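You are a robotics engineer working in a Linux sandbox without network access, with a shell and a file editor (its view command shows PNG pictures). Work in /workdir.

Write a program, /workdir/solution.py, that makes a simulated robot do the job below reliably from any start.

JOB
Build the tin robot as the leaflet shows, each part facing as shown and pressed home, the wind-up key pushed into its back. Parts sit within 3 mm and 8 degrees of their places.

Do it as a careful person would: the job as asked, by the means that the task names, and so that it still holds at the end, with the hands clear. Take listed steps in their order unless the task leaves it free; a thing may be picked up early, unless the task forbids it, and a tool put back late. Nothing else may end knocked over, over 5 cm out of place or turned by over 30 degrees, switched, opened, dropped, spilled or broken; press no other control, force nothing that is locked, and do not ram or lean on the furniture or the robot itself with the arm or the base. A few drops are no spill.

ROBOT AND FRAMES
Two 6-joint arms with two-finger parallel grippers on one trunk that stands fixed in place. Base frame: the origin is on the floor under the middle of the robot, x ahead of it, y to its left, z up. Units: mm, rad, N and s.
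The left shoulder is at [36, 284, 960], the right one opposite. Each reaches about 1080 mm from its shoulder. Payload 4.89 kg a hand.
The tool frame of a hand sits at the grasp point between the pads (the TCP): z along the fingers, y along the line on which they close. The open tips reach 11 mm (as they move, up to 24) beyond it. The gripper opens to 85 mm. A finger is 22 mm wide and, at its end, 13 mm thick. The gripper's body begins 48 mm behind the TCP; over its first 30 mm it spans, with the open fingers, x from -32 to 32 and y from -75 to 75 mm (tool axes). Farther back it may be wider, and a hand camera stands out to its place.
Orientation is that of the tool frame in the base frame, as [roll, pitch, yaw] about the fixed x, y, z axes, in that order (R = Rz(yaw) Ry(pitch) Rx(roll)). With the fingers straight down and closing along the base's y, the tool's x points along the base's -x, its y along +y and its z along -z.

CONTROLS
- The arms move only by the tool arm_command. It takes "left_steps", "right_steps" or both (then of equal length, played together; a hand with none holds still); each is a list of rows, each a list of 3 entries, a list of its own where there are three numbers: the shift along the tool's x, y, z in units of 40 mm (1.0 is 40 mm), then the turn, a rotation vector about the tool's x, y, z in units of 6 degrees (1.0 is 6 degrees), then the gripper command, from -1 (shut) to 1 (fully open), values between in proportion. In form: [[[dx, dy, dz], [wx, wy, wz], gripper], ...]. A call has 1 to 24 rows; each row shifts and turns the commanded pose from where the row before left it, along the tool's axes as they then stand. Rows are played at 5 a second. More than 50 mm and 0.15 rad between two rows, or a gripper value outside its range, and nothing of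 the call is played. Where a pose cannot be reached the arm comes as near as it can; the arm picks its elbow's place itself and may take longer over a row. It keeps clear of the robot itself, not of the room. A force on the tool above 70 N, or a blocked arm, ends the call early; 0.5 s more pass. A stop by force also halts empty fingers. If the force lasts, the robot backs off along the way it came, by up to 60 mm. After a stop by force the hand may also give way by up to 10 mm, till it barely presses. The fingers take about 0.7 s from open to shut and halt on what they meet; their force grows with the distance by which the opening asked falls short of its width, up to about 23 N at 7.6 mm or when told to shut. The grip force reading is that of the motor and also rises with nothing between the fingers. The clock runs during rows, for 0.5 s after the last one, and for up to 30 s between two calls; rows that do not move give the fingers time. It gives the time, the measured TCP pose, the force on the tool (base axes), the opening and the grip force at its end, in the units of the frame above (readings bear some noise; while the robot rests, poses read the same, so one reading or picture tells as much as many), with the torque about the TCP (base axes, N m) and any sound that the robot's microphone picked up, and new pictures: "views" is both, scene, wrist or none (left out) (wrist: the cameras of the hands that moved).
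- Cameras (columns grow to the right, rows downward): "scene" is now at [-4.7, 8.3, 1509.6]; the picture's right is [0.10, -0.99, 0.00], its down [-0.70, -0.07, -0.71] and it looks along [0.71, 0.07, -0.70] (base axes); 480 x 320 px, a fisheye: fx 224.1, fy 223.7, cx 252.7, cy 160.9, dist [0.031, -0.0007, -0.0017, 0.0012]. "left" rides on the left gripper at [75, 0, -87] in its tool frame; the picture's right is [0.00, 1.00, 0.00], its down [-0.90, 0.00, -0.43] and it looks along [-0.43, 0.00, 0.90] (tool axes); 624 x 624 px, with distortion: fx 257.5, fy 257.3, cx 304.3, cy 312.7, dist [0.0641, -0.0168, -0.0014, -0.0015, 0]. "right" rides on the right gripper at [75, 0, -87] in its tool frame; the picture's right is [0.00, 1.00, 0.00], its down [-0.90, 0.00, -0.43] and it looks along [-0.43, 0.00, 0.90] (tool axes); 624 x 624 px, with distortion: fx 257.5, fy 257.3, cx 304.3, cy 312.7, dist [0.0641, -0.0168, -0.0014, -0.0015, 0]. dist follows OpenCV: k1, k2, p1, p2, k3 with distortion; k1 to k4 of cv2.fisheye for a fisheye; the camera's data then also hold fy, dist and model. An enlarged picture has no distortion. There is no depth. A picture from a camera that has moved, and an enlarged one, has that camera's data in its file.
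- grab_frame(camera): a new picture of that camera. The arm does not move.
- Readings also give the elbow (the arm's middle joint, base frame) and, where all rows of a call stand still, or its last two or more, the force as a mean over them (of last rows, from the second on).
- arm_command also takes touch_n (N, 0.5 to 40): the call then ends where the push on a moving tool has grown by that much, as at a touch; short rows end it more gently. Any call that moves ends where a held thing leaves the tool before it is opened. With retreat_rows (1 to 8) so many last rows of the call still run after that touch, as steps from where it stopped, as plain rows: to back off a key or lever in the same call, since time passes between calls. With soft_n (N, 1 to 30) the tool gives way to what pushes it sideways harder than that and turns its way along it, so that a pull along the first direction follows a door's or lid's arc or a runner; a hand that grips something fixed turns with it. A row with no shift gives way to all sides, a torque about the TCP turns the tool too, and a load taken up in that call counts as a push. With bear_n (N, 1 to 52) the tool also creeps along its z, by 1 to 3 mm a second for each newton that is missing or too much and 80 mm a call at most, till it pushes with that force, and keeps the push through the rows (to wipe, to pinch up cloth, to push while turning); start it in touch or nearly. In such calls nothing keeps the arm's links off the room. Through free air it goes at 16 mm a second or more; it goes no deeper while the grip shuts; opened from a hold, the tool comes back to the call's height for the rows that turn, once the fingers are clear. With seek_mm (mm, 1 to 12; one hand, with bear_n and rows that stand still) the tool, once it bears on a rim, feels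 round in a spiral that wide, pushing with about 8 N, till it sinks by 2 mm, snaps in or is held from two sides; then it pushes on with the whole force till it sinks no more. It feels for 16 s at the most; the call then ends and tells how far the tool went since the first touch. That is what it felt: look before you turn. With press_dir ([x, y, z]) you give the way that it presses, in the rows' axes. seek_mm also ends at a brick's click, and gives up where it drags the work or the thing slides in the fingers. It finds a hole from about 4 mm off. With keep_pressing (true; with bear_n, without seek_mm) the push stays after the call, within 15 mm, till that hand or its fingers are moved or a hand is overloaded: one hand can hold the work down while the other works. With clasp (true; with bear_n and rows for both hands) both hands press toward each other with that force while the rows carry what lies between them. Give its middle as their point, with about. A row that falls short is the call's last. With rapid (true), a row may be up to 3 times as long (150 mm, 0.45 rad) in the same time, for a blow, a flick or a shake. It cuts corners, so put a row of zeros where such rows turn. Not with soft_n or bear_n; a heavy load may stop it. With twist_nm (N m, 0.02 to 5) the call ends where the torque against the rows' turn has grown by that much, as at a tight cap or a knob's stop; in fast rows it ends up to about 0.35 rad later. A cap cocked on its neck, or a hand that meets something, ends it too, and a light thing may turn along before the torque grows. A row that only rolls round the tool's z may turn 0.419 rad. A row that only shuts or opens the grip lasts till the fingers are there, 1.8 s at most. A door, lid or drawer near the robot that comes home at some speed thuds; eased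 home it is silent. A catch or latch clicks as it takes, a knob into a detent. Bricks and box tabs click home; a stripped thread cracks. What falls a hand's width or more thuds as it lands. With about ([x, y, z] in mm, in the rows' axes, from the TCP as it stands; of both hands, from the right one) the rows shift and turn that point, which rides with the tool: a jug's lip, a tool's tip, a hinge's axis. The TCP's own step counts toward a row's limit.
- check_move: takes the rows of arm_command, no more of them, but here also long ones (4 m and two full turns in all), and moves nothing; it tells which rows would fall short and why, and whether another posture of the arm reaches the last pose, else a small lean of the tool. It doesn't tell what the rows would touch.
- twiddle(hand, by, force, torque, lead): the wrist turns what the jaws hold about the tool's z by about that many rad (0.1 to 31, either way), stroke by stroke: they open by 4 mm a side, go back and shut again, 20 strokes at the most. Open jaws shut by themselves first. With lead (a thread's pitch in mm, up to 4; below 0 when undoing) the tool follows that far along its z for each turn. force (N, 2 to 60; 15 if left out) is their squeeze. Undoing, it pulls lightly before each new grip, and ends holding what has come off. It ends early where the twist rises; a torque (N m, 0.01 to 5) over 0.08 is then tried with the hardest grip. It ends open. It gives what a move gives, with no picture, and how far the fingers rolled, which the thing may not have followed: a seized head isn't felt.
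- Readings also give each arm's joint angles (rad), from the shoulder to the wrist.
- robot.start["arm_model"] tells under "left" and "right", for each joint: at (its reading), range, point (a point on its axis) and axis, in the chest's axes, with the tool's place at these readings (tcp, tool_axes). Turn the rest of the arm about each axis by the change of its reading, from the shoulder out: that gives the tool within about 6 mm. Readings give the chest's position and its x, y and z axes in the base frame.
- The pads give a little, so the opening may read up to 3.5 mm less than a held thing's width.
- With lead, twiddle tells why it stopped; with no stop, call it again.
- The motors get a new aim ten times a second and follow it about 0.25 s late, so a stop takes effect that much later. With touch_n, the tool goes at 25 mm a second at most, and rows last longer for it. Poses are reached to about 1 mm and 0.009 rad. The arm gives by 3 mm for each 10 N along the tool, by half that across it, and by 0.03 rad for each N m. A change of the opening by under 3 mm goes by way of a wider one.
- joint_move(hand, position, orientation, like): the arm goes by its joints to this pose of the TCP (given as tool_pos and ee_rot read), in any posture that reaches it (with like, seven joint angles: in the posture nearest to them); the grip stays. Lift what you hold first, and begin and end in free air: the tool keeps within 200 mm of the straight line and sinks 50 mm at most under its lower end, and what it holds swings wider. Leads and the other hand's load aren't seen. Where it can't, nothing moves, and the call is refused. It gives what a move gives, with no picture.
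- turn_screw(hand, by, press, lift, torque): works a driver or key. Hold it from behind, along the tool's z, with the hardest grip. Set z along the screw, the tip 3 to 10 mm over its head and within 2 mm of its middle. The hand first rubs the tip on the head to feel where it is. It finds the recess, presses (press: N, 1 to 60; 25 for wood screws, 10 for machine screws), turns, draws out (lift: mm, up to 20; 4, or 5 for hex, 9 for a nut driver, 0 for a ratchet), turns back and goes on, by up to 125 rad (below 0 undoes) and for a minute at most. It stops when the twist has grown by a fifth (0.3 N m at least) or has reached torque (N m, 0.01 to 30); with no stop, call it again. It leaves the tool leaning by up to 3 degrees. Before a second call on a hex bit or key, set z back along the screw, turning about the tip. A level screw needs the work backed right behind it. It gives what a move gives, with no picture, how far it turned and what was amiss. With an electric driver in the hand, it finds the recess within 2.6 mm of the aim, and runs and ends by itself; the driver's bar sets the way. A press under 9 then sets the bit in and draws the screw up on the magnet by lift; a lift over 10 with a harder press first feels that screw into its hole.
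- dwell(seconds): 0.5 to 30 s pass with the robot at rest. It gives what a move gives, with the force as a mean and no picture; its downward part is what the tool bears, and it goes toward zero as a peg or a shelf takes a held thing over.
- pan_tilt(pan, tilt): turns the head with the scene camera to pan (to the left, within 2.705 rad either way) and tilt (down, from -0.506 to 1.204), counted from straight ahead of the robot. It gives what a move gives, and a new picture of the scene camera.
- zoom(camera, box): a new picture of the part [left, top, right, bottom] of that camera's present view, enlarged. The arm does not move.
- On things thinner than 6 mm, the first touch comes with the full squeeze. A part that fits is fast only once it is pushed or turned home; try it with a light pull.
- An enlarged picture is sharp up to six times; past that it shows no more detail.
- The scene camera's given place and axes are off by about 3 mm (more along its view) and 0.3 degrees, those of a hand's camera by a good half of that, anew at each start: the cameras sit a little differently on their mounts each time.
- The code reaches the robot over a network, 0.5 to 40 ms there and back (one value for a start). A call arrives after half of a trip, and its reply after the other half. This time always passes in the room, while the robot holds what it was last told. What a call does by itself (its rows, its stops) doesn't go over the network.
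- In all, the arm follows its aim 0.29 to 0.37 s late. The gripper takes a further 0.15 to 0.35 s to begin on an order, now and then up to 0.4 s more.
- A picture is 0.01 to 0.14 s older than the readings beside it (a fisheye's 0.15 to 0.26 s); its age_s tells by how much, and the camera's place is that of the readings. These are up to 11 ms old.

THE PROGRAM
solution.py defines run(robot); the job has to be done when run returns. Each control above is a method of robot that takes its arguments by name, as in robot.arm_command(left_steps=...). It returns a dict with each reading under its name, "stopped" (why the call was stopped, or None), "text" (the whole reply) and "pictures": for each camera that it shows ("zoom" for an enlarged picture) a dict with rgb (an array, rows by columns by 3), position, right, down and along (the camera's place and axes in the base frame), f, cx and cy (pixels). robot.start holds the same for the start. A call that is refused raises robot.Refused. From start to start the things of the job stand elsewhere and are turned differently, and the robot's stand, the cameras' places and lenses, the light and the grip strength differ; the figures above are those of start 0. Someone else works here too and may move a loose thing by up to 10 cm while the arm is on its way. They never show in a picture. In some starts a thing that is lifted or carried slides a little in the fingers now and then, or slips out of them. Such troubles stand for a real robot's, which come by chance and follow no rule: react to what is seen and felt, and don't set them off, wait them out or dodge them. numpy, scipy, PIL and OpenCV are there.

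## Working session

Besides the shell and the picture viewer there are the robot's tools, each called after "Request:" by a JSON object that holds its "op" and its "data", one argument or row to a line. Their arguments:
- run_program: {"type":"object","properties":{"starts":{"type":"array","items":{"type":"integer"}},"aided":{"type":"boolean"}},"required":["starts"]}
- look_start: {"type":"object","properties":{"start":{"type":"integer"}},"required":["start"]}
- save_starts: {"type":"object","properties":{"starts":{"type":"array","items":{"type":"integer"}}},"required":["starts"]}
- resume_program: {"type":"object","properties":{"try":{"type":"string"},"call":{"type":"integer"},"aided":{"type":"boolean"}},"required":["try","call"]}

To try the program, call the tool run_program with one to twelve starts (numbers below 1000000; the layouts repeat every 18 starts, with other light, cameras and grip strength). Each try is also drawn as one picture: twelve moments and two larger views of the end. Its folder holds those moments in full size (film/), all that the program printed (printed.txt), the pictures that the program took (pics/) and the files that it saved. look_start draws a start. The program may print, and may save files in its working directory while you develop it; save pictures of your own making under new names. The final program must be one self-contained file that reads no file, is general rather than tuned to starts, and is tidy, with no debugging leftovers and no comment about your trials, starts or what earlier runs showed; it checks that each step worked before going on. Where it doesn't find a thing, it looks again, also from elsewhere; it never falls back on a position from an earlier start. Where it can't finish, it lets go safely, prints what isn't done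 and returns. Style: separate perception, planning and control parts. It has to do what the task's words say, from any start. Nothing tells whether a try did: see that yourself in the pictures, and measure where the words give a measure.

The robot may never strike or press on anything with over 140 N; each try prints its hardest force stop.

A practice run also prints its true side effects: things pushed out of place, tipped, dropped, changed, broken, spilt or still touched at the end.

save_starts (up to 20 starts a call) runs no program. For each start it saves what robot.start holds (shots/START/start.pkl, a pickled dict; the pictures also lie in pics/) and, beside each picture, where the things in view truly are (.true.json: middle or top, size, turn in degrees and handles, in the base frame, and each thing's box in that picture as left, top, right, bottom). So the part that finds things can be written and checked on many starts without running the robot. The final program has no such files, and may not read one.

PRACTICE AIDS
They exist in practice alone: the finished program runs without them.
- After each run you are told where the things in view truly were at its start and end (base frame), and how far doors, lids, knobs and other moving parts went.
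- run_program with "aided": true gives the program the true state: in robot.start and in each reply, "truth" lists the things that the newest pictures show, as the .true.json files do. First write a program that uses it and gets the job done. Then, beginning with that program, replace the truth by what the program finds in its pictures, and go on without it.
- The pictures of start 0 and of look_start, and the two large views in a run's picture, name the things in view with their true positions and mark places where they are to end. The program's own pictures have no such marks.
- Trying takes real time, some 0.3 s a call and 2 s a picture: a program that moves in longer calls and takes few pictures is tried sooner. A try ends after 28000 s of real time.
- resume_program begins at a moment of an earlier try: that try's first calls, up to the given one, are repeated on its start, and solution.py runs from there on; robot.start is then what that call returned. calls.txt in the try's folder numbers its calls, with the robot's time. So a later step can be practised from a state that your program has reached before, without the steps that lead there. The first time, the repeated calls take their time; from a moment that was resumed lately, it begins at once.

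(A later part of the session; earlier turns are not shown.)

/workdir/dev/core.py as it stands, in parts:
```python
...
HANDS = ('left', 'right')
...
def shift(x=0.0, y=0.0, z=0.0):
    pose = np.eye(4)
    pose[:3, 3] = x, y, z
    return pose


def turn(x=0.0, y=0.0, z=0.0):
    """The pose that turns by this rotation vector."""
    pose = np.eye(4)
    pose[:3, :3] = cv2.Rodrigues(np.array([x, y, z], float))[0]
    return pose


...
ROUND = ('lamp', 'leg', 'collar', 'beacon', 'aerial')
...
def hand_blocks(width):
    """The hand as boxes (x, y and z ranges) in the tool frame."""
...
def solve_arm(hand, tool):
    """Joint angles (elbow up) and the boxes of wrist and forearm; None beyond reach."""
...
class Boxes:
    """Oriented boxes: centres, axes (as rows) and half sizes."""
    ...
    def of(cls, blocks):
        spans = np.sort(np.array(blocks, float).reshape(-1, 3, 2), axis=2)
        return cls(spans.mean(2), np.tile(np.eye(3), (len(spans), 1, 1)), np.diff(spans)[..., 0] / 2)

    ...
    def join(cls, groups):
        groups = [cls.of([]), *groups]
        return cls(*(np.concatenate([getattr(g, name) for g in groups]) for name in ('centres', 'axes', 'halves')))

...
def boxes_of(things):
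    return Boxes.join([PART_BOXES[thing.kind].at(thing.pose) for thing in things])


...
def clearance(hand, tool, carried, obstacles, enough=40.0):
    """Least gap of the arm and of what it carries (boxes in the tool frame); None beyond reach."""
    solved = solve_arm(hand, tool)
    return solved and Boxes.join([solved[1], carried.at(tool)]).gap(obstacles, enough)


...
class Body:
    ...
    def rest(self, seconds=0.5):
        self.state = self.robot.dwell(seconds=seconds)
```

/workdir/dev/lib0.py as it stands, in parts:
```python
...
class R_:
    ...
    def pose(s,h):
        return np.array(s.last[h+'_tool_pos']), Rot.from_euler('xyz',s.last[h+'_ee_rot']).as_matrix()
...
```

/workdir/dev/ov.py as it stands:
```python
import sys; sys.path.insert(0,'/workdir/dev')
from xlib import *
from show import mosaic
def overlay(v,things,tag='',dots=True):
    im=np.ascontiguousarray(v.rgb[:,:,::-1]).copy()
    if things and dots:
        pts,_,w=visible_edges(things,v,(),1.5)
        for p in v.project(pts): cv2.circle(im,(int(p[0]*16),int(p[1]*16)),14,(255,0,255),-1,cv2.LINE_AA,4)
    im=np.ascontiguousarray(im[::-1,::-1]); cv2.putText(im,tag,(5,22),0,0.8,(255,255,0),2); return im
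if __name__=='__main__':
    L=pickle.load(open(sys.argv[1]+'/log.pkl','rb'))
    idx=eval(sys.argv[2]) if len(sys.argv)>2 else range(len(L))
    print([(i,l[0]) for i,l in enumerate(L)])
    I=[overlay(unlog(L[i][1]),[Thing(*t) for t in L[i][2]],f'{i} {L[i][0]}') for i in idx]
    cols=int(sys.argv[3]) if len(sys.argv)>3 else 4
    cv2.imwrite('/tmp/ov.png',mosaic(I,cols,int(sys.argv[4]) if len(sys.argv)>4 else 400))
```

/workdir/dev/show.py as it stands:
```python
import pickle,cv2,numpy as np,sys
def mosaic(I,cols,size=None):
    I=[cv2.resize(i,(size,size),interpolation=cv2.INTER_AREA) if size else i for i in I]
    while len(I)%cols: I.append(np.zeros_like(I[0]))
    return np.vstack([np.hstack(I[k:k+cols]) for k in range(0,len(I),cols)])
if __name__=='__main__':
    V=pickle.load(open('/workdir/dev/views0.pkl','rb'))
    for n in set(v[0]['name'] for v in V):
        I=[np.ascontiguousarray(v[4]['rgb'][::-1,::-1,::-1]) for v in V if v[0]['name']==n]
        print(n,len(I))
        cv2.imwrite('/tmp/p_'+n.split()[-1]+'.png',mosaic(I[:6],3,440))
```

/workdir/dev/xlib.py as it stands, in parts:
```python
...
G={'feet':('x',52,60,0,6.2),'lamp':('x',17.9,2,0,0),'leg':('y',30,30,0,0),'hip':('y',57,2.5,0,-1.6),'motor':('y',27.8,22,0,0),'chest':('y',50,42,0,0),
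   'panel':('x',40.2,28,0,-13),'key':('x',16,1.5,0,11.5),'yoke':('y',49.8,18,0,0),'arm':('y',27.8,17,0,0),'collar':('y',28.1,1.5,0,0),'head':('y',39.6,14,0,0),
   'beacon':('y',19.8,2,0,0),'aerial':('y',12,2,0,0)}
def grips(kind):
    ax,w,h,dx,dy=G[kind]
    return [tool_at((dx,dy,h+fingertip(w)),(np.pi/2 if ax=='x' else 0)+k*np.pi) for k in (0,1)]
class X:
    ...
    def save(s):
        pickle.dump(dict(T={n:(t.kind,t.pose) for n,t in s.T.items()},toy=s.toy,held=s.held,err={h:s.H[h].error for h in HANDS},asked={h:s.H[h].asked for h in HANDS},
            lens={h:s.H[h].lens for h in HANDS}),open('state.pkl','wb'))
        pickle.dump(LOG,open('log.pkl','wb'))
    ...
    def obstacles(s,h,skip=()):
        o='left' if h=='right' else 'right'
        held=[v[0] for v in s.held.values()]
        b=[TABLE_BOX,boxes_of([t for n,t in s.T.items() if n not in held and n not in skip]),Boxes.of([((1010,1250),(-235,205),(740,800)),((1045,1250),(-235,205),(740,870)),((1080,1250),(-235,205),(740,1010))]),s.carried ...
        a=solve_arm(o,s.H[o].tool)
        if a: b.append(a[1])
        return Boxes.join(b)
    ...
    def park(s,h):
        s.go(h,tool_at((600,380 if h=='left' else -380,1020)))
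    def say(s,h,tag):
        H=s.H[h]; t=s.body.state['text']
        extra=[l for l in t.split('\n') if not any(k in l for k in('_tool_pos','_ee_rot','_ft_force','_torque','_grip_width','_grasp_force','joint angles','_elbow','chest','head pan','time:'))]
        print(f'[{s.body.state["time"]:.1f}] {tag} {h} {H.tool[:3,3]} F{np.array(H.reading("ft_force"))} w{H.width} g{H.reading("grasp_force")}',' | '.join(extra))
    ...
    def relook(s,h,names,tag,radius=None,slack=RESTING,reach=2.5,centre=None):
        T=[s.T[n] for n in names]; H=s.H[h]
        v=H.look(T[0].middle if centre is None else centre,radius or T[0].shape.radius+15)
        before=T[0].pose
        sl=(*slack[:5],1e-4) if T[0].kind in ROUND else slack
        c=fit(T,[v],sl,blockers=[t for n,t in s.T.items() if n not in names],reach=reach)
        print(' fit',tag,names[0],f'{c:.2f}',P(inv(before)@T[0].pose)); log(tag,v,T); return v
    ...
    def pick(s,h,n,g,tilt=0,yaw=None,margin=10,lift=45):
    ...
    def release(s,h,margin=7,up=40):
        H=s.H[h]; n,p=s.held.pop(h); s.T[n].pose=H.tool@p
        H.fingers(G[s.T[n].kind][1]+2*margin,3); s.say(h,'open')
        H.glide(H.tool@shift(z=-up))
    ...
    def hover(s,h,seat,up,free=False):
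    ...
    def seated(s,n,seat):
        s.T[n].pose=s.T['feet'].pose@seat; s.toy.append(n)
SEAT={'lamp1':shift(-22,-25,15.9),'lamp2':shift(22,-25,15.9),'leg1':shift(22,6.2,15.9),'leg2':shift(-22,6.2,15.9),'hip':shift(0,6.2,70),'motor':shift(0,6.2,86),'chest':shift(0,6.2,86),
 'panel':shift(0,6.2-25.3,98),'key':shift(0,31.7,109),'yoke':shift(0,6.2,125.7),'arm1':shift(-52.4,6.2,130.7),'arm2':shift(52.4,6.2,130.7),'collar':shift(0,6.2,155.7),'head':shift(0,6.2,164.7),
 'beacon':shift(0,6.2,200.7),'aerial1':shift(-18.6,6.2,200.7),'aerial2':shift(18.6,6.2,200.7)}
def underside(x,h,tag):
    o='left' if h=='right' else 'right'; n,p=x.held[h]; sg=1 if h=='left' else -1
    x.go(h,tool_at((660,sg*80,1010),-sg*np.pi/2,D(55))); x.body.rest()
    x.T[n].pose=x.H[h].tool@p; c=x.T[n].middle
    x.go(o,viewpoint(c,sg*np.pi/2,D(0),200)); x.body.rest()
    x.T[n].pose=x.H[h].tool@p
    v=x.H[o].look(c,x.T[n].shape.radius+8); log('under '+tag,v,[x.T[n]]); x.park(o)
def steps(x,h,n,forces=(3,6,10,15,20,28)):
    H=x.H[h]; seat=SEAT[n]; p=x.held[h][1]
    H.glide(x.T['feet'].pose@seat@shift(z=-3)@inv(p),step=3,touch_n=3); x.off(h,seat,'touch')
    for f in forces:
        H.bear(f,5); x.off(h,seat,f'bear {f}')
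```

Request:
{"op": "resume_program", "data": {
  "try": "011_start0",
  "call": 61
}}

```text
start 0: the program ran to its end; ended at 146 s after 33 calls; force stops 0; side effects: none; picture: runs/012_start0/film.png
truly, at the start (base frame, mm): robot foot unit middle [818.0, -50.0, 781.0], turned 47.0 degrees; ribbed leg middle [708.0, 6.0, 767.0], turned 41.0 degrees; ribbed leg middle [702.0, -110.0, 767.0], turned 178.0 degrees; clockwork motor middle [674.0, -205.0, 762.0], turned 41.0 degrees; dial panel middle [748.0, -269.0, 761.0], turned -76.0 degrees; wind-up key middle [869.0, -268.0, 747.0], turned -54.0 degrees; neck collar middle [916.0, 71.0, 744.0], turned -17.0 degrees; toe lamp middle [686.0, 268.0, 747.0], turned 19.0 degrees; toe lamp middle [952.0, -361.0, 747.0], turned 169.0 degrees; hip block middle [718.0, 115.0, 752.0], turned 106.0 degrees; chest shell middle [832.0, 89.0, 771.0], turned 32.0 degrees; shoulder yoke middle [955.0, 179.0, 765.0], turned -108.0 degrees; claw arm middle [763.0, 250.0, 752.0], turned -99.0 degrees; claw arm middle [963.0, -284.0, 752.0], turned 58.0 degrees; robot head middle [791.0, -153.0, 761.0], turned 63.0 degrees; head beacon middle [939.0, -11.0, 749.0], turned -36.0 degrees
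truly, at the end (base frame, mm): robot foot unit middle [801.0, -46.0, 781.0], turned -90.0 degrees; ribbed leg middle [708.0, 6.0, 767.0], turned 41.0 degrees; ribbed leg middle [702.0, -110.0, 767.0], turned 178.0 degrees; clockwork motor middle [674.0, -205.0, 762.0], turned 41.0 degrees; dial panel middle [748.0, -269.0, 761.0], turned -76.0 degrees; wind-up key middle [869.0, -268.0, 747.0], turned -54.0 degrees; neck collar middle [916.0, 71.0, 744.0], turned -17.0 degrees; toe lamp middle [776.0, -24.0, 763.0], turned 19.0 degrees; toe lamp middle [952.0, -361.0, 747.0], turned 169.0 degrees; hip block middle [718.0, 115.0, 752.0], turned 106.0 degrees; chest shell middle [832.0, 89.0, 771.0], turned 32.0 degrees; shoulder yoke middle [955.0, 179.0, 765.0], turned -108.0 degrees; claw arm middle [763.0, 250.0, 752.0], turned -99.0 degrees; claw arm middle [963.0, -284.0, 752.0], turned 58.0 degrees; robot head middle [791.0, -153.0, 761.0], turned 63.0 degrees; head beacon middle [939.0, -11.0, 749.0], turned -36.0 degrees
rip fit hover fixed lamp1 0.52 [0.28 0.28 0.  ] [-0.01  0.5  -0.03]
[129.2] aligned left [774.8 -23.9 791.6] F[0.4 0.6 0.1] w18.0 g22.9 left joints allow a turn about the tool's z of: [3.316, -2.618]
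  off [ 0.21  0.03 10.1 ] r[ 0.07  0.07 -0.14]
[130.8] touch left [774.7 -24.1 782.8] F[-0.3 -0.4  2. ] w18.0 g22.9 left joints allow a turn about the tool's z of: [3.316, -2.618] | stopped in row 5 (left hand): the force on the tool changed by as much as was asked; the commanded pose now lies on the row's line, as far along as the tool got
  off [ 0.41 -0.07  1.3 ] r[ 0.07  0.07 -0.14]
[132.5] bear 3 left [774.7 -24.1 782.7] F[-0.2 -0.4  2.4] w18.0 g22.9 left_mean force: [-0.06, 0.36, 2.44] | right_mean force: [0.1, -0.02, -0.05] | left joints allow a turn about the tool's z of: [3.316, -2.618]
  off [ 0.41 -0.07  1.2 ] r[ 0.07  0.07 -0.14]
[134.2] bear 6 left [774.9 -24.2 782.6] F[-0.5 -0.1  6.1] w18.0 g22.9 left_mean force: [-0.49, 0.54, 5.27] | right_mean force: [0.3, -0.03, -0.01] | left joints allow a turn about the tool's z of: [3.316, -2.618]
  off [0.51 0.18 1.1 ] r[ 0.19  0.07 -0.14]
[135.8] bear 10 left [775.2 -24.2 782.4] F[-2.5  0.6 10. ] w18.0 g22.6 left_mean force: [-1.72, 0.98, 9.09] | right_mean force: [-0.15, 0.02, 0.06] | left joints allow a turn about the tool's z of: [3.316, -2.618]
  off [0.51 0.48 0.9 ] r[ 0.19  0.07 -0.14]
[137.5] bear 15 left [775.1 -24.1 780.6] F[-3.   2.2 13.5] w18.0 g22.8 left_mean force: [-2.54, 1.8, 12.72] | right_mean force: [0.17, -0.06, 0.07] | left joints allow a turn about the tool's z of: [3.316, -2.618] | heard: snap
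  off [ 0.41  0.43 -0.9 ] r[ 0.3   0.07 -0.14]
[139.2] bear 20 left [775.2 -24.1 780.1] F[-2.3  3.3 20.2] w18.0 g22.5 left_mean force: [-2.53, 2.58, 18.57] | right_mean force: [0.04, 0.02, -0.13] | left joints allow a turn about the tool's z of: [3.316, -2.618]
  off [ 0.47  0.53 -1.4 ] r[ 0.3  -0.05 -0.14]
[140.8] bear 28 left [775.2 -24.1 780.1] F[-4.5  4.4 27.7] w18.0 g23.3 left_mean force: [-3.92, 3.79, 25.99] | right_mean force: [0.07, -0.03, -0.04] | left joints allow a turn about the tool's z of: [3.316, -2.618]
  off [ 0.47  0.53 -1.4 ] r[ 0.3  -0.05 -0.14]
[143.4] open left [775.5 -24.2 780.1] F[-0.3  0.5 -0.4] w32.1 g0.1 left_mean force: [0.12, -0.12, 0.25] | right_mean force: [0.19, 0.02, -0.21] | left joints allow a turn about the tool's z of: [3.316, -2.618]
 fit after feet 0.61 [ 0.25 -0.01 -0.  ] r[-0.   -0.    0.17]
 fit after lamp1 0.76 [ 0.28 -0.56  2.27] r[ 0.06 -0.    0.  ]
```

```bash
cd /workdir && head -20 runs/012_start0/printed.txt | cut -c1-150; python3 dev/ov.py runs/012_start0; python3 - <<'E'
import re
s=open('/workdir/dev/xlib.py').read()
s=s.replace("""'chest','head pan','time:'))]""","""'chest','head pan','time:','joints allow','mean force'))]
        extra=[l[:60] for l in extra]""")
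open('/workdir/dev/xlib.py','w').write(s)
E
tail -3 runs/012_start0/calls.txt
```

```text
 fit pick lamp1 0.75 [-0.15 -0.03  0.  ] r[-0.  0.  0.]
[105.2] down left [685.1 268.3 765.6] F[ 0.4 -0.2  0. ] w37.9 g0.1 left joints allow a turn about the tool's z of: [2.967, -2.967]
  off [ 0.37 -0.15  0.38] r[-0.03  0.29 -0.32]
[106.7] shut left [685.1 268.3 765.6] F[ 0.2  0.2 -0.3] w18.0 g22.8 left_mean force: [-0.01, -0.12, 0.0] | right_mean force: [0.02, 0.01, 0.01] | left
[108.1] lifted left [685.2 268.3 810.6] F[-0.4 -0.4 -0.1] w18.0 g23.5 left joints allow a turn about the tool's z of: [2.967, -2.967]
 grip fit lifted lamp1 0.71 [ 1.61  0.37 -1.57] [-0.24  2.71  0.07]
 fit toy feet 0.59 [ 0.26 -0.04 -0.  ] r[ 0.    0.   -0.09]
 grip fit hover lamp1 0.70 [ 1.48  0.37 -1.78] [-0.27  0.65  0.02]
 grip fit hover fixed lamp1 0.52 [0.28 0.28 0.  ] [-0.01  0.5  -0.03]
[129.2] aligned left [774.8 -23.9 791.6] F[0.4 0.6 0.1] w18.0 g22.9 left joints allow a turn about the tool's z of: [3.316, -2.618]
  off [ 0.21  0.03 10.1 ] r[ 0.07  0.07 -0.14]
[130.8] touch left [774.7 -24.1 782.8] F[-0.3 -0.4  2. ] w18.0 g22.9 left joints allow a turn about the tool's z of: [3.316, -2.618] | stopped in row 
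  off [ 0.41 -0.07  1.3 ] r[ 0.07  0.07 -0.14]
[132.5] bear 3 left [774.7 -24.1 782.7] F[-0.2 -0.4  2.4] w18.0 g22.9 left_mean force: [-0.06, 0.36, 2.44] | right_mean force: [0.1, -0.02, -0.05] | l
  off [ 0.41 -0.07  1.2 ] r[ 0.07  0.07 -0.14]
[134.2] bear 6 left [774.9 -24.2 782.6] F[-0.5 -0.1  6.1] w18.0 g22.9 left_mean force: [-0.49, 0.54, 5.27] | right_mean force: [0.3, -0.03, -0.01] | l
  off [0.51 0.18 1.1 ] r[ 0.19  0.07 -0.14]
[135.8] bear 10 left [775.2 -24.2 782.4] F[-2.5  0.6 10. ] w18.0 g22.6 left_mean force: [-1.72, 0.98, 9.09] | right_mean force: [-0.15, 0.02, 0.06] | 
  off [0.51 0.48 0.9 ] r[ 0.19  0.07 -0.14]
[137.5] bear 15 left [775.1 -24.1 780.6] F[-3.   2.2 13.5] w18.0 g22.8 left_mean force: [-2.54, 1.8, 12.72] | right_mean force: [0.17, -0.06, 0.07] | 
[(0, 'pick'), (1, 'lifted'), (2, 'under lamp1'), (3, 'toy'), (4, 'hover'), (5, 'hover fixed'), (6, 'after'), (7, 'after')]
92 145.8 s dwell
93 145.8 s zoom
94 146.1 s zoom
```

View /tmp/ov.png

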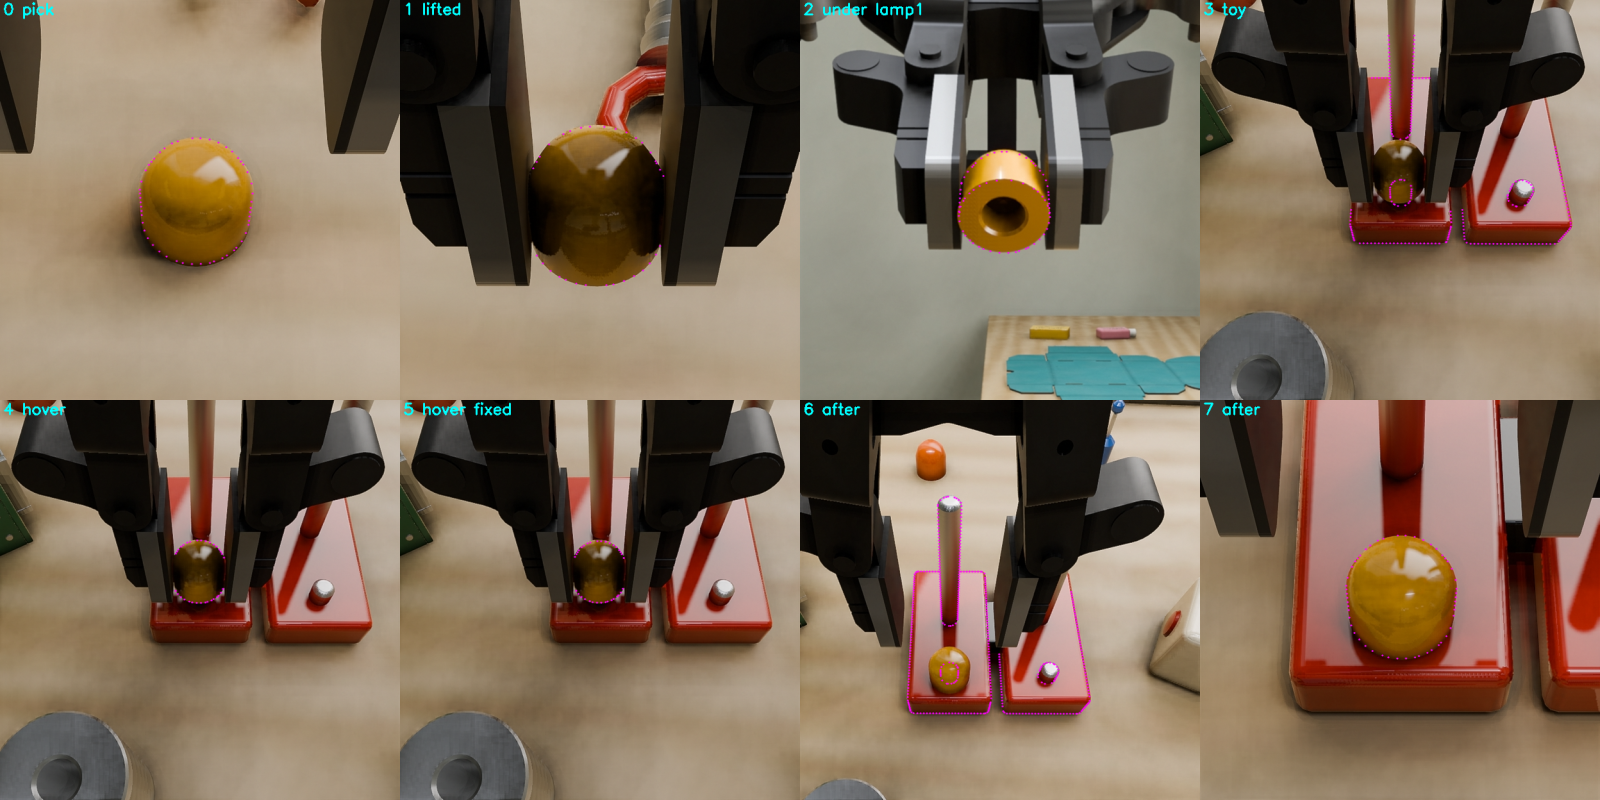

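```bash
cd /workdir && cat >> dev/xlib.py <<'E'
def choose(x,n,seat,hands=HANDS):
    t=x.T[n]; best=None
    for h in hands:
        for gi,g in enumerate(grips(t.kind)):
            B=Boxes.of(hand_blocks(G[t.kind][1]+20)); ob=x.obstacles(h,[n])
            for yaw in ([None] if t.kind not in ROUND else np.arange(12)*np.pi/6):
                p=t.pose if yaw is None else shift(*t.pose[:3,3])@turn(z=yaw)
                for flip in ((0,np.pi) if t.kind=='motor' else (0,)):
                    a=clearance(h,p@g,B,Boxes.join([boxes_of([u for m,u in x.T.items() if m!=n])]))
                    b=solve_arm(h,x.T['feet'].pose@seat@turn(z=flip)@g)
                    if a is None or not b or not solve_arm(h,p@g@shift(z=-80)): continue
                    front=(x.T['feet'].pose@seat@turn(z=flip)@g)[0,0]
                    sc=min(a,15)-abs(b[0][5])-0.5*abs(solve_arm(h,p@g)[0][5])-3*front
                    if best is None or sc>best[0]: best=(sc,h,gi,yaw,flip,a)
    print(n,best); return best
def whole(x,n,up,under=False,forces=(8,14,20)):
    _,h,gi,yaw,flip,_=choose(x,n,SEAT[n]); SEAT[n]=SEAT[n]@turn(z=flip)
    x.park('left' if h=='right' else 'right')
    x.pick(h,n,gi,yaw=yaw)
    if under: underside(x,h,n)
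    x.hover(h,SEAT[n],up); steps(x,h,n,forces)
    x.release(h); x.body.rest(); x.seated(n,SEAT[n]); x.relook(h,x.toy,'after',radius=70,centre=x.T[n].middle); x.save()
E
cat > solution.py <<'E'
import sys; sys.path.insert(0,'/workdir/dev')
from xlib import *
def run(robot):
    x=X(robot,'/workdir/runs/012_start0/state.pkl')
    try:
        x.seated('lamp1',SEAT['lamp1']); x.toy.pop()
        whole(x,'lamp2',11)
        whole(x,'leg1',70,True)
        whole(x,'leg2',70)
        whole(x,'hip',16,True)
        whole(x,'motor',12,True)
        whole(x,'chest',52,True)
    finally: x.save()
E
```

```text
(no output)
```

Request:
{"op": "resume_program", "data": {
  "try": "012_start0",
  "call": 94
}}

```text
start 0: the program ran to its end; ended at 404 s after 163 calls; force stops 0; side effects: none; picture: runs/013_start0/film.png
truly, at the start (base frame, mm): robot foot unit middle [818.0, -50.0, 781.0], turned 47.0 degrees; ribbed leg middle [708.0, 6.0, 767.0], turned 41.0 degrees; ribbed leg middle [702.0, -110.0, 767.0], turned 178.0 degrees; clockwork motor middle [674.0, -205.0, 762.0], turned 41.0 degrees; dial panel middle [748.0, -269.0, 761.0], turned -76.0 degrees; wind-up key middle [869.0, -268.0, 747.0], turned -54.0 degrees; neck collar middle [916.0, 71.0, 744.0], turned -17.0 degrees; toe lamp middle [686.0, 268.0, 747.0], turned 19.0 degrees; toe lamp middle [952.0, -361.0, 747.0], turned 169.0 degrees; hip block middle [718.0, 115.0, 752.0], turned 106.0 degrees; chest shell middle [832.0, 89.0, 771.0], turned 32.0 degrees; shoulder yoke middle [955.0, 179.0, 765.0], turned -108.0 degrees; claw arm middle [763.0, 250.0, 752.0], turned -99.0 degrees; claw arm middle [963.0, -284.0, 752.0], turned 58.0 degrees; robot head middle [791.0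, -153.0, 761.0], turned 63.0 degrees; head beacon middle [939.0, -11.0, 749.0], turned -36.0 degrees
truly, at the end (base frame, mm): robot foot unit middle [802.0, -45.0, 781.0], turned -90.0 degrees; ribbed leg middle [808.0, -23.0, 783.0], turned -18.0 degrees; ribbed leg middle [808.0, -67.0, 783.0], turned 126.0 degrees; clockwork motor middle [806.0, -48.0, 855.0], turned 87.0 degrees; dial panel middle [748.0, -269.0, 761.0], turned -76.0 degrees; wind-up key middle [869.0, -268.0, 747.0], turned -54.0 degrees; toe lamp middle [777.0, -23.0, 763.0], turned 18.0 degrees; toe lamp middle [776.0, -67.0, 763.0], turned 169.0 degrees; hip block middle [806.0, -45.0, 822.0], turned -91.0 degrees; chest shell middle [804.0, -45.0, 859.0], turned -91.0 degrees; shoulder yoke middle [955.0, 179.0, 765.0], turned -108.0 degrees; claw arm middle [763.0, 250.0, 752.0], turned -99.0 degrees; claw arm middle [963.0, -284.0, 752.0], turned 58.0 degrees; robot head middle [791.0, -153.0, 761.0], turned 63.0 degrees; head beacon middle [939.0, -11.0, 749.0], turned -36.0 degrees; aerial middle [811.0, 301.0, 758.0], turned -80.0 degrees
23.4 
 grip fit lifted motor 0.77 [0.15 0.32 0.19] [-0.06  0.47  0.17]
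 fit toy feet 0.23 [-2.04  2.85 -0.  ] r[ 0.  -0.  -6.1]
 grip fit hover motor 0.67 [0.51 0.04 0.07] [-0.11  0.81  0.16]
 grip fit hover fixed motor 0.67 [ 0.51 -0.01 -0.  ] [-0.04  0.72  0.21]
[341.8] aligned right [811.2 -44.1 883.5] F[ 0.1  0.4 -0.2] w28.1 g22.6 
  off [ 0.22 -0.38 12.39] r[0.21 0.03 0.08]
[343.0] touch right [811.4 -44.  879.9] F[-0.3  0.5 -0.6] w28.1 g22.8 stopped in row 4 (right hand): the force on the tool changed
  off [ 0.43 -0.98  8.79] r[-0.32 -0.08  0.07]
[344.7] bear 8 right [811.5 -43.9 879.7] F[-1.8 -0.6  7.1] w28.1 g23.0 
  off [ 0.45 -1.11  8.59] r[-0.38  0.03  0.07]
[346.4] bear 14 right [811.8 -43.8 879.7] F[-2.1 -0.8 13.6] w28.1 g22.7 
  off [ 0.68 -1.4   8.59] r[-0.38 -0.08  0.18]
[348.1] bear 20 right [812.  -43.9 877.4] F[ 0.1 -1.3 17.2] w28.1 g23.1 
  off [ 0.74 -1.88  6.3 ] r[-0.72 -0.26  0.18]
[350.6] open right [811.9 -43.9 877.5] F[ 0.3 -0.3 -0.4] w41.6 g0.0 
 fit after feet 0.20 [-0.71  0.66 -0.  ] r[-0.    0.   -0.46]
chest (np.float64(12.93384892629041), 'left', 0, None, 0, np.float64(25.06604478369117))
 fit pick chest 0.57 [-0.24  0.21 -0.  ] r[-0.   -0.   -0.05]
[363.9] down left [830.1  91.8 803.1] F[0.5 0.1 0.1] w70.0 g0.1 
  off [-0.24 -0.12 -0.23] r[-0.02  0.    0.08]
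[366.3] shut left [830.1  91.8 803. ] F[-0.6  0.2  0. ] w50.0 g22.9 
[367.7] lifted left [829.9  91.9 847.7] F[ 1.2 -0.7 -1. ] w50.0 g22.9 
 grip fit lifted chest 0.61 [ 0.22  0.62 -0.11] [ 0.27 -0.06  0.01]
 fit toy feet 0.22 [ 3.56 -1.05  0.  ] r[-0.   -0.    8.46]
 grip fit hover chest 0.59 [-0.55 -0.5   0.3 ] [-0.05 -0.01 -0.29]
 grip fit hover fixed chest 0.58 [-0.45 -0.52  0.  ] [-0.01 -0.02 -0.32]
[389.8] aligned left [810.8 -45.3 941.1] F[-1.1  0.6  0.4] w50.0 g22.7 
  off [-0.07  0.35 52.09] r[ 0.14 -0.3  -0.07]
[393.7] touch left [810.4 -45.2 897.4] F[ 0.3 -0.6  0.3] w50.0 g22.9 stopped in row 17 (left hand): the force on the tool changed
  off [-0.3  -0.18  8.39] r[ 0.01 -0.19  0.38]
[395.4] bear 8 left [810.4 -45.1 897.3] F[0.5 0.7 6.7] w50.0 g22.2 
  off [-0.27 -0.18  8.29] r[ 0.01 -0.3   0.38]
[397.1] bear 14 left [811.  -45.  896.3] F[ 0.7 -0.1 13.7] w50.0 g22.4 
  off [-0.1   0.42  7.29] r[ 0.01 -0.53  0.38]
[398.7] bear 20 left [810.7 -44.5 892.7] F[ 1.4  0.6 16.6] w50.0 g23.0 
  off [-0.74  0.13  3.69] r[ 0.01 -0.42  0.38]
[401.2] open left [810.6 -44.4 893. ] F[ 0.4 -1.  -0.6] w64.3 g0.0 
 fit after feet 0.21 [ 0.09 -1.97  0.  ] r[ 0.   -0.    0.54]
```

```bash
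cd /workdir && grep -v -E "lifted|open |shut " runs/013_start0/printed.txt | cut -c1-120 | head -92; python3 dev/ov.py runs/013_start0 "[2,5,9,10,13,16,19,22,23,26,29,30,33,36,37,40]"
```

```text
lamp2 (np.float64(17.67291266301163), 'right', 0, np.float64(4.71238898038469), 0, np.float64(22.461484089039377))
 fit pick lamp2 0.77 [-0.39  0.29  0.  ] r[-0. -0.  0.]
[156.7] down right [ 952.5 -360.2  766. ] F[-0.1  0.   0.5] w38.5 g0.1 
  off [-0.31  0.41 -0.02] r[-0.38 -0.06  0.21]
 fit toy feet 0.53 [0.01 0.34 0.  ] r[-0.    0.   -0.11]
 grip fit hover lamp2 0.63 [ 0.42  0.38 -0.17] [-0.38  0.06  0.18]
 grip fit hover fixed lamp2 0.65 [0.3  0.31 0.  ] [-0.03 -0.01  0.09]
[167.0] aligned right [776.6 -67.7 792.8] F[-0.9  0.   0.5] w18.1 g22.8 
  off [-0.37  0.42 10.8 ] r[ 0.12 -0.09  0.27]
[168.3] touch right [776.1 -68.5 787.3] F[ 0.2 -0.5  0.6] w18.1 g22.9 stopped in row 5 (right hand): the force on the to
  off [ 0.4  -0.08  5.3 ] r[ 0.12 -0.03 -0.2 ]
[169.9] bear 8 right [776.3 -68.5 782.4] F[-1.3 -0.5  7.4] w18.1 g23.6 heard: snap
  off [0.4  0.12 0.4 ] r[ 0.12 -0.03 -0.2 ]
[171.6] bear 14 right [776.4 -68.5 782.2] F[-3.5 -2.1 14.1] w18.1 g22.9 
  off [0.4  0.28 0.2 ] r[ 0.24 -0.03 -0.2 ]
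[173.3] bear 20 right [776.8 -68.5 780.2] F[-2.8 -1.1 19.4] w17.7 g22.4 
  off [ 0.45  0.73 -1.8 ] r[ 0.35 -0.14 -0.2 ]
 fit after feet 0.58 [ 0.09 -0.2   0.  ] r[-0.    0.   -0.15]
leg1 (np.float64(13.852680570600747), 'left', 0, np.float64(5.759586531581287), 0, np.float64(24.12499999999998))
 fit pick leg1 0.53 [-0.24 -0.63  0.  ] r[-0.  0.  0.]
[188.5] down left [ 701.8 -109.6  793.2] F[0.3 0.3 0.5] w49.8 g0.0 
  off [-0.04 -0.02  0.1 ] r[ 0.09 -0.   -0.  ]
 fit toy feet 0.53 [ 0.28 -0.68  0.  ] r[-0.    0.    0.08]
 grip fit hover leg1 0.57 [ 0.07 -0.56 -1.05] [ 0.07 -0.27  0.07]
 grip fit hover fixed leg1 0.55 [-0.29 -0.53 -0.  ] [0.04 0.02 0.09]
[211.7] aligned left [806.2 -67.4 878.6] F[-0.4  0.4  0. ] w29.5 g22.6 
  off [-0.52 -0.33 69.4 ] r[-0.16  0.25  0.17]
[217.4] touch left [806.6 -67.5 809.7] F[0.2 0.  0. ] w29.5 g23.2 stopped in row 24 (left hand): the force on the tool c
  off [-0.05  0.46  0.5 ] r[ 0.26 -0.15  0.17]
[219.1] bear 8 left [806.7 -67.6 809.5] F[-1.4  0.5  7.1] w29.5 g22.5 
  off [0.05 0.67 0.3 ] r[ 0.37 -0.15  0.17]
[220.8] bear 14 left [806.7 -67.9 806.4] F[-2.3  1.7 12.7] w28.1 g22.8 
  off [ 0.46  0.67 -2.8 ] r[ 0.37 -0.27  0.17]
[222.4] bear 20 left [806.9 -68.1 797.7] F[-2.2 -0.8 11.5] w28.1 g22.8 
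  off [  0.77   0.92 -11.5 ] r[ 0.43 -0.38  0.17]
 fit after feet 0.46 [0.1  0.62 0.  ] r[-0.   -0.    0.37]
leg2 (np.float64(13.774766403864396), 'left', 0, np.float64(5.759586531581287), 0, np.float64(28.73379278092441))
 fit pick leg2 0.53 [-0.19  0.14  0.  ] r[-0.  0. -0.]
[236.0] down left [706.6   7.  793.9] F[ 0.4 -0.4 -0.4] w50.0 g0.0 
  off [ 0.54  0.34 -0.6 ] r[-0.21  0.4   0.  ]
 fit toy feet 0.52 [ 0.18 -0.36 -0.  ] r[-0.    0.   -0.15]
 grip fit hover leg2 0.58 [-0.31 -0.79 -1.77] [-0.13 -0.5  -0.25]
 grip fit hover fixed leg2 0.55 [-0.95 -0.82  0.  ] [-0.02 -0.03  0.19]
[246.5] aligned left [806.4 -22.6 879.5] F[-0.4 -0.1  0.2] w28.8 g22.9 
  off [-0.15 -0.   69.69] r[ 0.03 -0.14  0.13]
[252.9] touch left [807.1 -22.6 809.6] F[-0.2 -0.4  0.9] w28.8 g22.9 stopped in row 1 (left hand): the force on the tool
  off [-0.64  0.64 -0.22] r[-0.03  0.37 -0.38]
[254.6] bear 8 left [807.2 -22.5 809.5] F[-0.8  1.5  8.3] w28.8 g22.3 
  off [-0.63  0.74 -0.31] r[-0.03  0.26 -0.44]
[256.3] bear 14 left [807.4 -22.6 809.5] F[-2.9  2.3 13.4] w28.8 g23.2 
  off [-0.53  0.94 -0.31] r[-0.03  0.26 -0.44]
[258.0] bear 20 left [808.  -22.9 800.5] F[-1.9 -1.  12.2] w28.3 g23.1 
  off [-0.12  1.7  -9.31] r[ 0.14  0.14 -0.44]
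 fit after feet 0.41 [-0.73  0.91  0.  ] r[ 0.    0.   -0.57]
hip (np.float64(5.987227436948981), 'right', 1, None, 0, np.float64(8.139999999999986))
 fit pick hip 0.52 [ 0.24 -0.9   0.  ] r[-0.    0.   -0.35]
[274.1] down right [717.9 115.6 762.1] F[ 0.3 -0.4  0.3] w76.9 g0.1 
  off [-0.06  0.26  0.04] r[0.09 0.   0.05]
 fit toy feet 0.46 [-0.45  0.83  0.  ] r[-0.    0.    0.03]
 grip fit hover hip 0.53 [-1.11 -0.05  0.27] [-0.02  0.35  0.07]
 grip fit hover fixed hip 0.53 [-0.93 -0.    0.  ] [0.   0.4  0.02]
[299.2] aligned right [806.1 -46.2 848.3] F[-1.  -0.7 -0.6] w56.9 g23.0 
  off [-0.06 -0.06 16.21] r[ 0.13  0.29 -0.05]
[301.2] touch right [806.1 -46.5 832.3] F[-1.  -0.4  0.2] w56.9 g23.1 heard: snap | stopped in row 7 (right hand): the f
  off [ 0.39 -0.15  0.19] r[-0.11 -0.11 -0.05]
[302.9] bear 8 right [806.1 -46.3 832.2] F[-1.1  0.3  6.4] w56.9 g22.9 
  off [ 0.13 -0.13  0.1 ] r[-0.05  0.06 -0.05]
[304.6] bear 14 right [806.2 -46.3 832.1] F[-3.  -1.6 12.1] w56.9 g22.5 
  off [ 0.08 -0.03  0.  ] r[-0.05  0.17 -0.05]
[306.2] bear 20 right [806.2 -45.8 828.2] F[-4.5 -1.3 16.2] w56.9 g22.1 
  off [-0.46  0.06 -3.89] r[0.19 0.29 0.01]
 fit after feet 0.51 [0.23 0.06 0.  ] r[ 0.    0.   -0.22]
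motor (np.float64(13.476601041507202), 'right', 0, None, 3.141592653589793, np.float64(20.143500000000085))
 fit pick motor 0.77 [ 0.21  0.17 -0.  ] r[ 0.    0.   -0.15]
[319.2] down right [ 674.3 -204.1  785.2] F[-1.1  0.2 -0.2] w48.1 g0.0 
  off [ 0.29 -0.01  0.28] r[-0.03 -0.    0.17]
 fit toy feet 0.23 [-2.04  2.85 -0.  ] r[ 0.  -0.  -6.1]
 grip fit hover motor 0.67 [0.51 0.04 0.07] [-0.11  0.81  0.16]
 grip fit hover fixed motor 0.67 [ 0.51 -0.01 -0.  ] [-0.04  0.72  0.21]
[341.8] aligned right [811.2 -44.1 883.5] F[ 0.1  0.4 -0.2] w28.1 g22.6 
  off [ 0.22 -0.38 12.39] r[0.21 0.03 0.08]
[343.0] touch right [811.4 -44.  879.9] F[-0.3  0.5 -0.6] w28.1 g22.8 stopped in row 4 (right hand): the force on the to
  off [ 0.43 -0.98  8.79] r[-0.32 -0.08  0.07]
[344.7] bear 8 right [811.5 -43.9 879.7] F[-1.8 -0.6  7.1] w28.1 g23.0 
  off [ 0.45 -1.11  8.59] r[-0.38  0.03  0.07]
[346.4] bear 14 right [811.8 -43.8 879.7] F[-2.1 -0.8 13.6] w28.1 g22.7 
  off [ 0.68 -1.4   8.59] r[-0.38 -0.08  0.18]
[348.1] bear 20 right [812.  -43.9 877.4] F[ 0.1 -1.3 17.2] w28.1 g23.1 
  off [ 0.74 -1.88  6.3 ] r[-0.72 -0.26  0.18]
 fit after feet 0.20 [-0.71  0.66 -0.  ] r[-0.    0.   -0.46]
chest (np.float64(12.93384892629041), 'left', 0, None, 0, np.float64(25.06604478369117))
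 fit pick chest 0.57 [-0.24  0.21 -0.  ] r[-0.   -0.   -0.05]
[(0, 'pick'), (1, 'lifted'), (2, 'toy'), (3, 'hover'), (4, 'hover fixed'), (5, 'after'), (6, 'pick'), (7, 'lifted'), (8, 'under leg1'), (9, 'toy'), (10, 'hover'), (11, 'hover fixed'), (12, 'after'), (13, 'pick'), (14, 'lifted'), (15, 'toy'), (16, 'hover'), (17, 'hover fixed'), (18, 'after'), (19, 'pick'), (20, 'lifted'), (21, 'under hip'), (22, 'toy'), (23, 'hover'), (24, 'hover fixed'), (25, 'after'), (26, 'pick'), (27, 'lifted'), (28, 'under motor'), (29, 'toy'), (30, 'hover'), (31, 'hover fixed'), (32, 'after'), (33, 'pick'), (34, 'lifted'), (35, 'under chest'), (36, 'toy'), (37, 'hover'), (38, 'hover fixed'), (39, 'after')]Traceback (most recent call last):
  File "/workdir/dev/ov.py", line 14, in <module>
    I=[overlay(unlog(L[i][1]),[Thing(*t) for t in L[i][2]],f'{i} {L[i][0]}') for i in idx]
                     ~^^^
IndexError: list index out of range
```

View /tmp/ov.png

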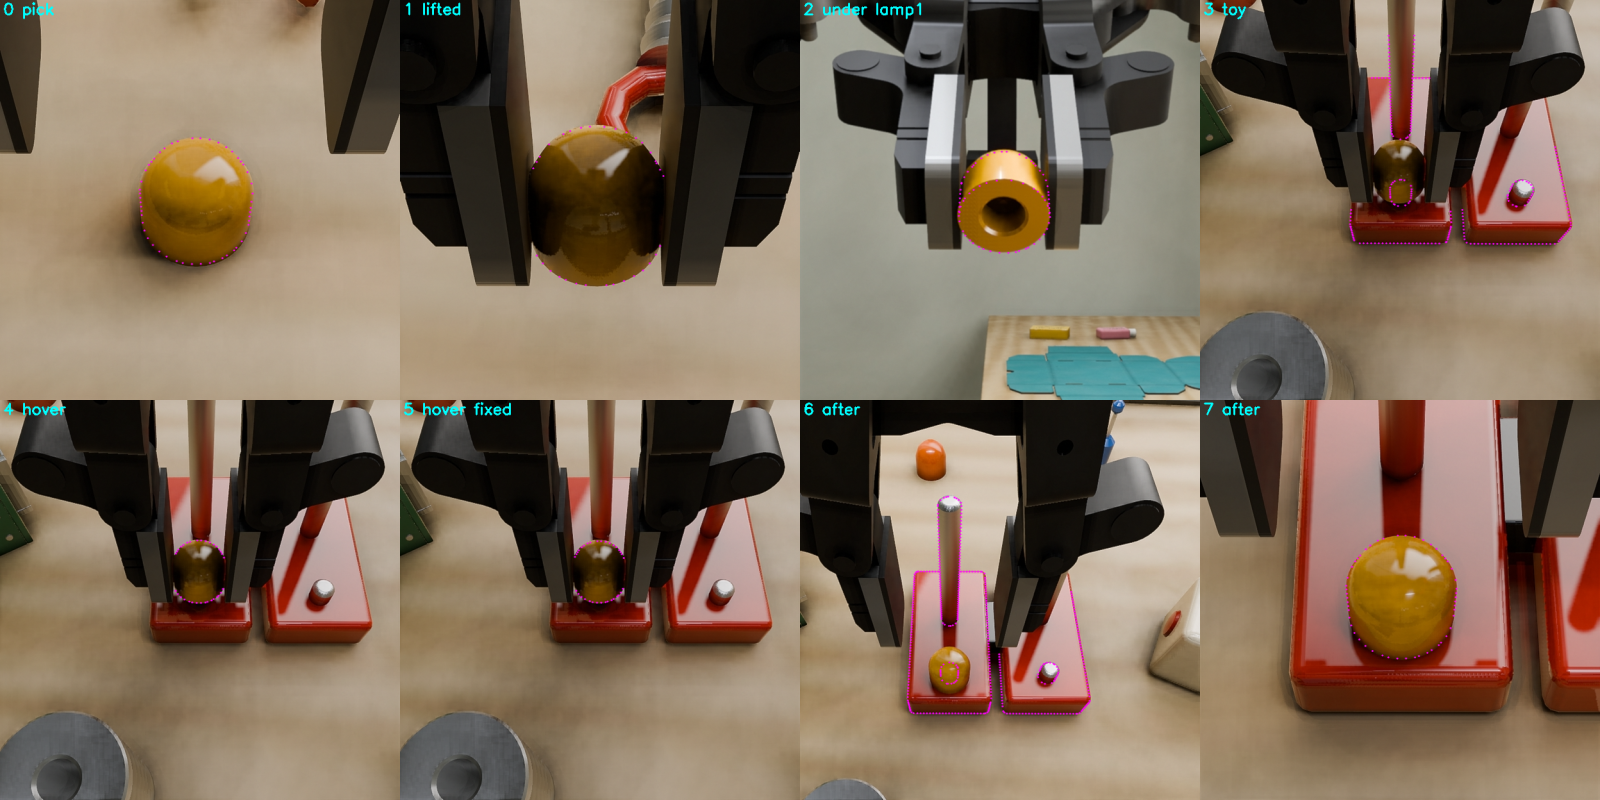

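```bash
cd /workdir && python3 dev/ov.py runs/013_start0 "[8,9,18,21,22,25,28,29,32,35,36,39]" >/dev/null
```

```text
(no output)
```

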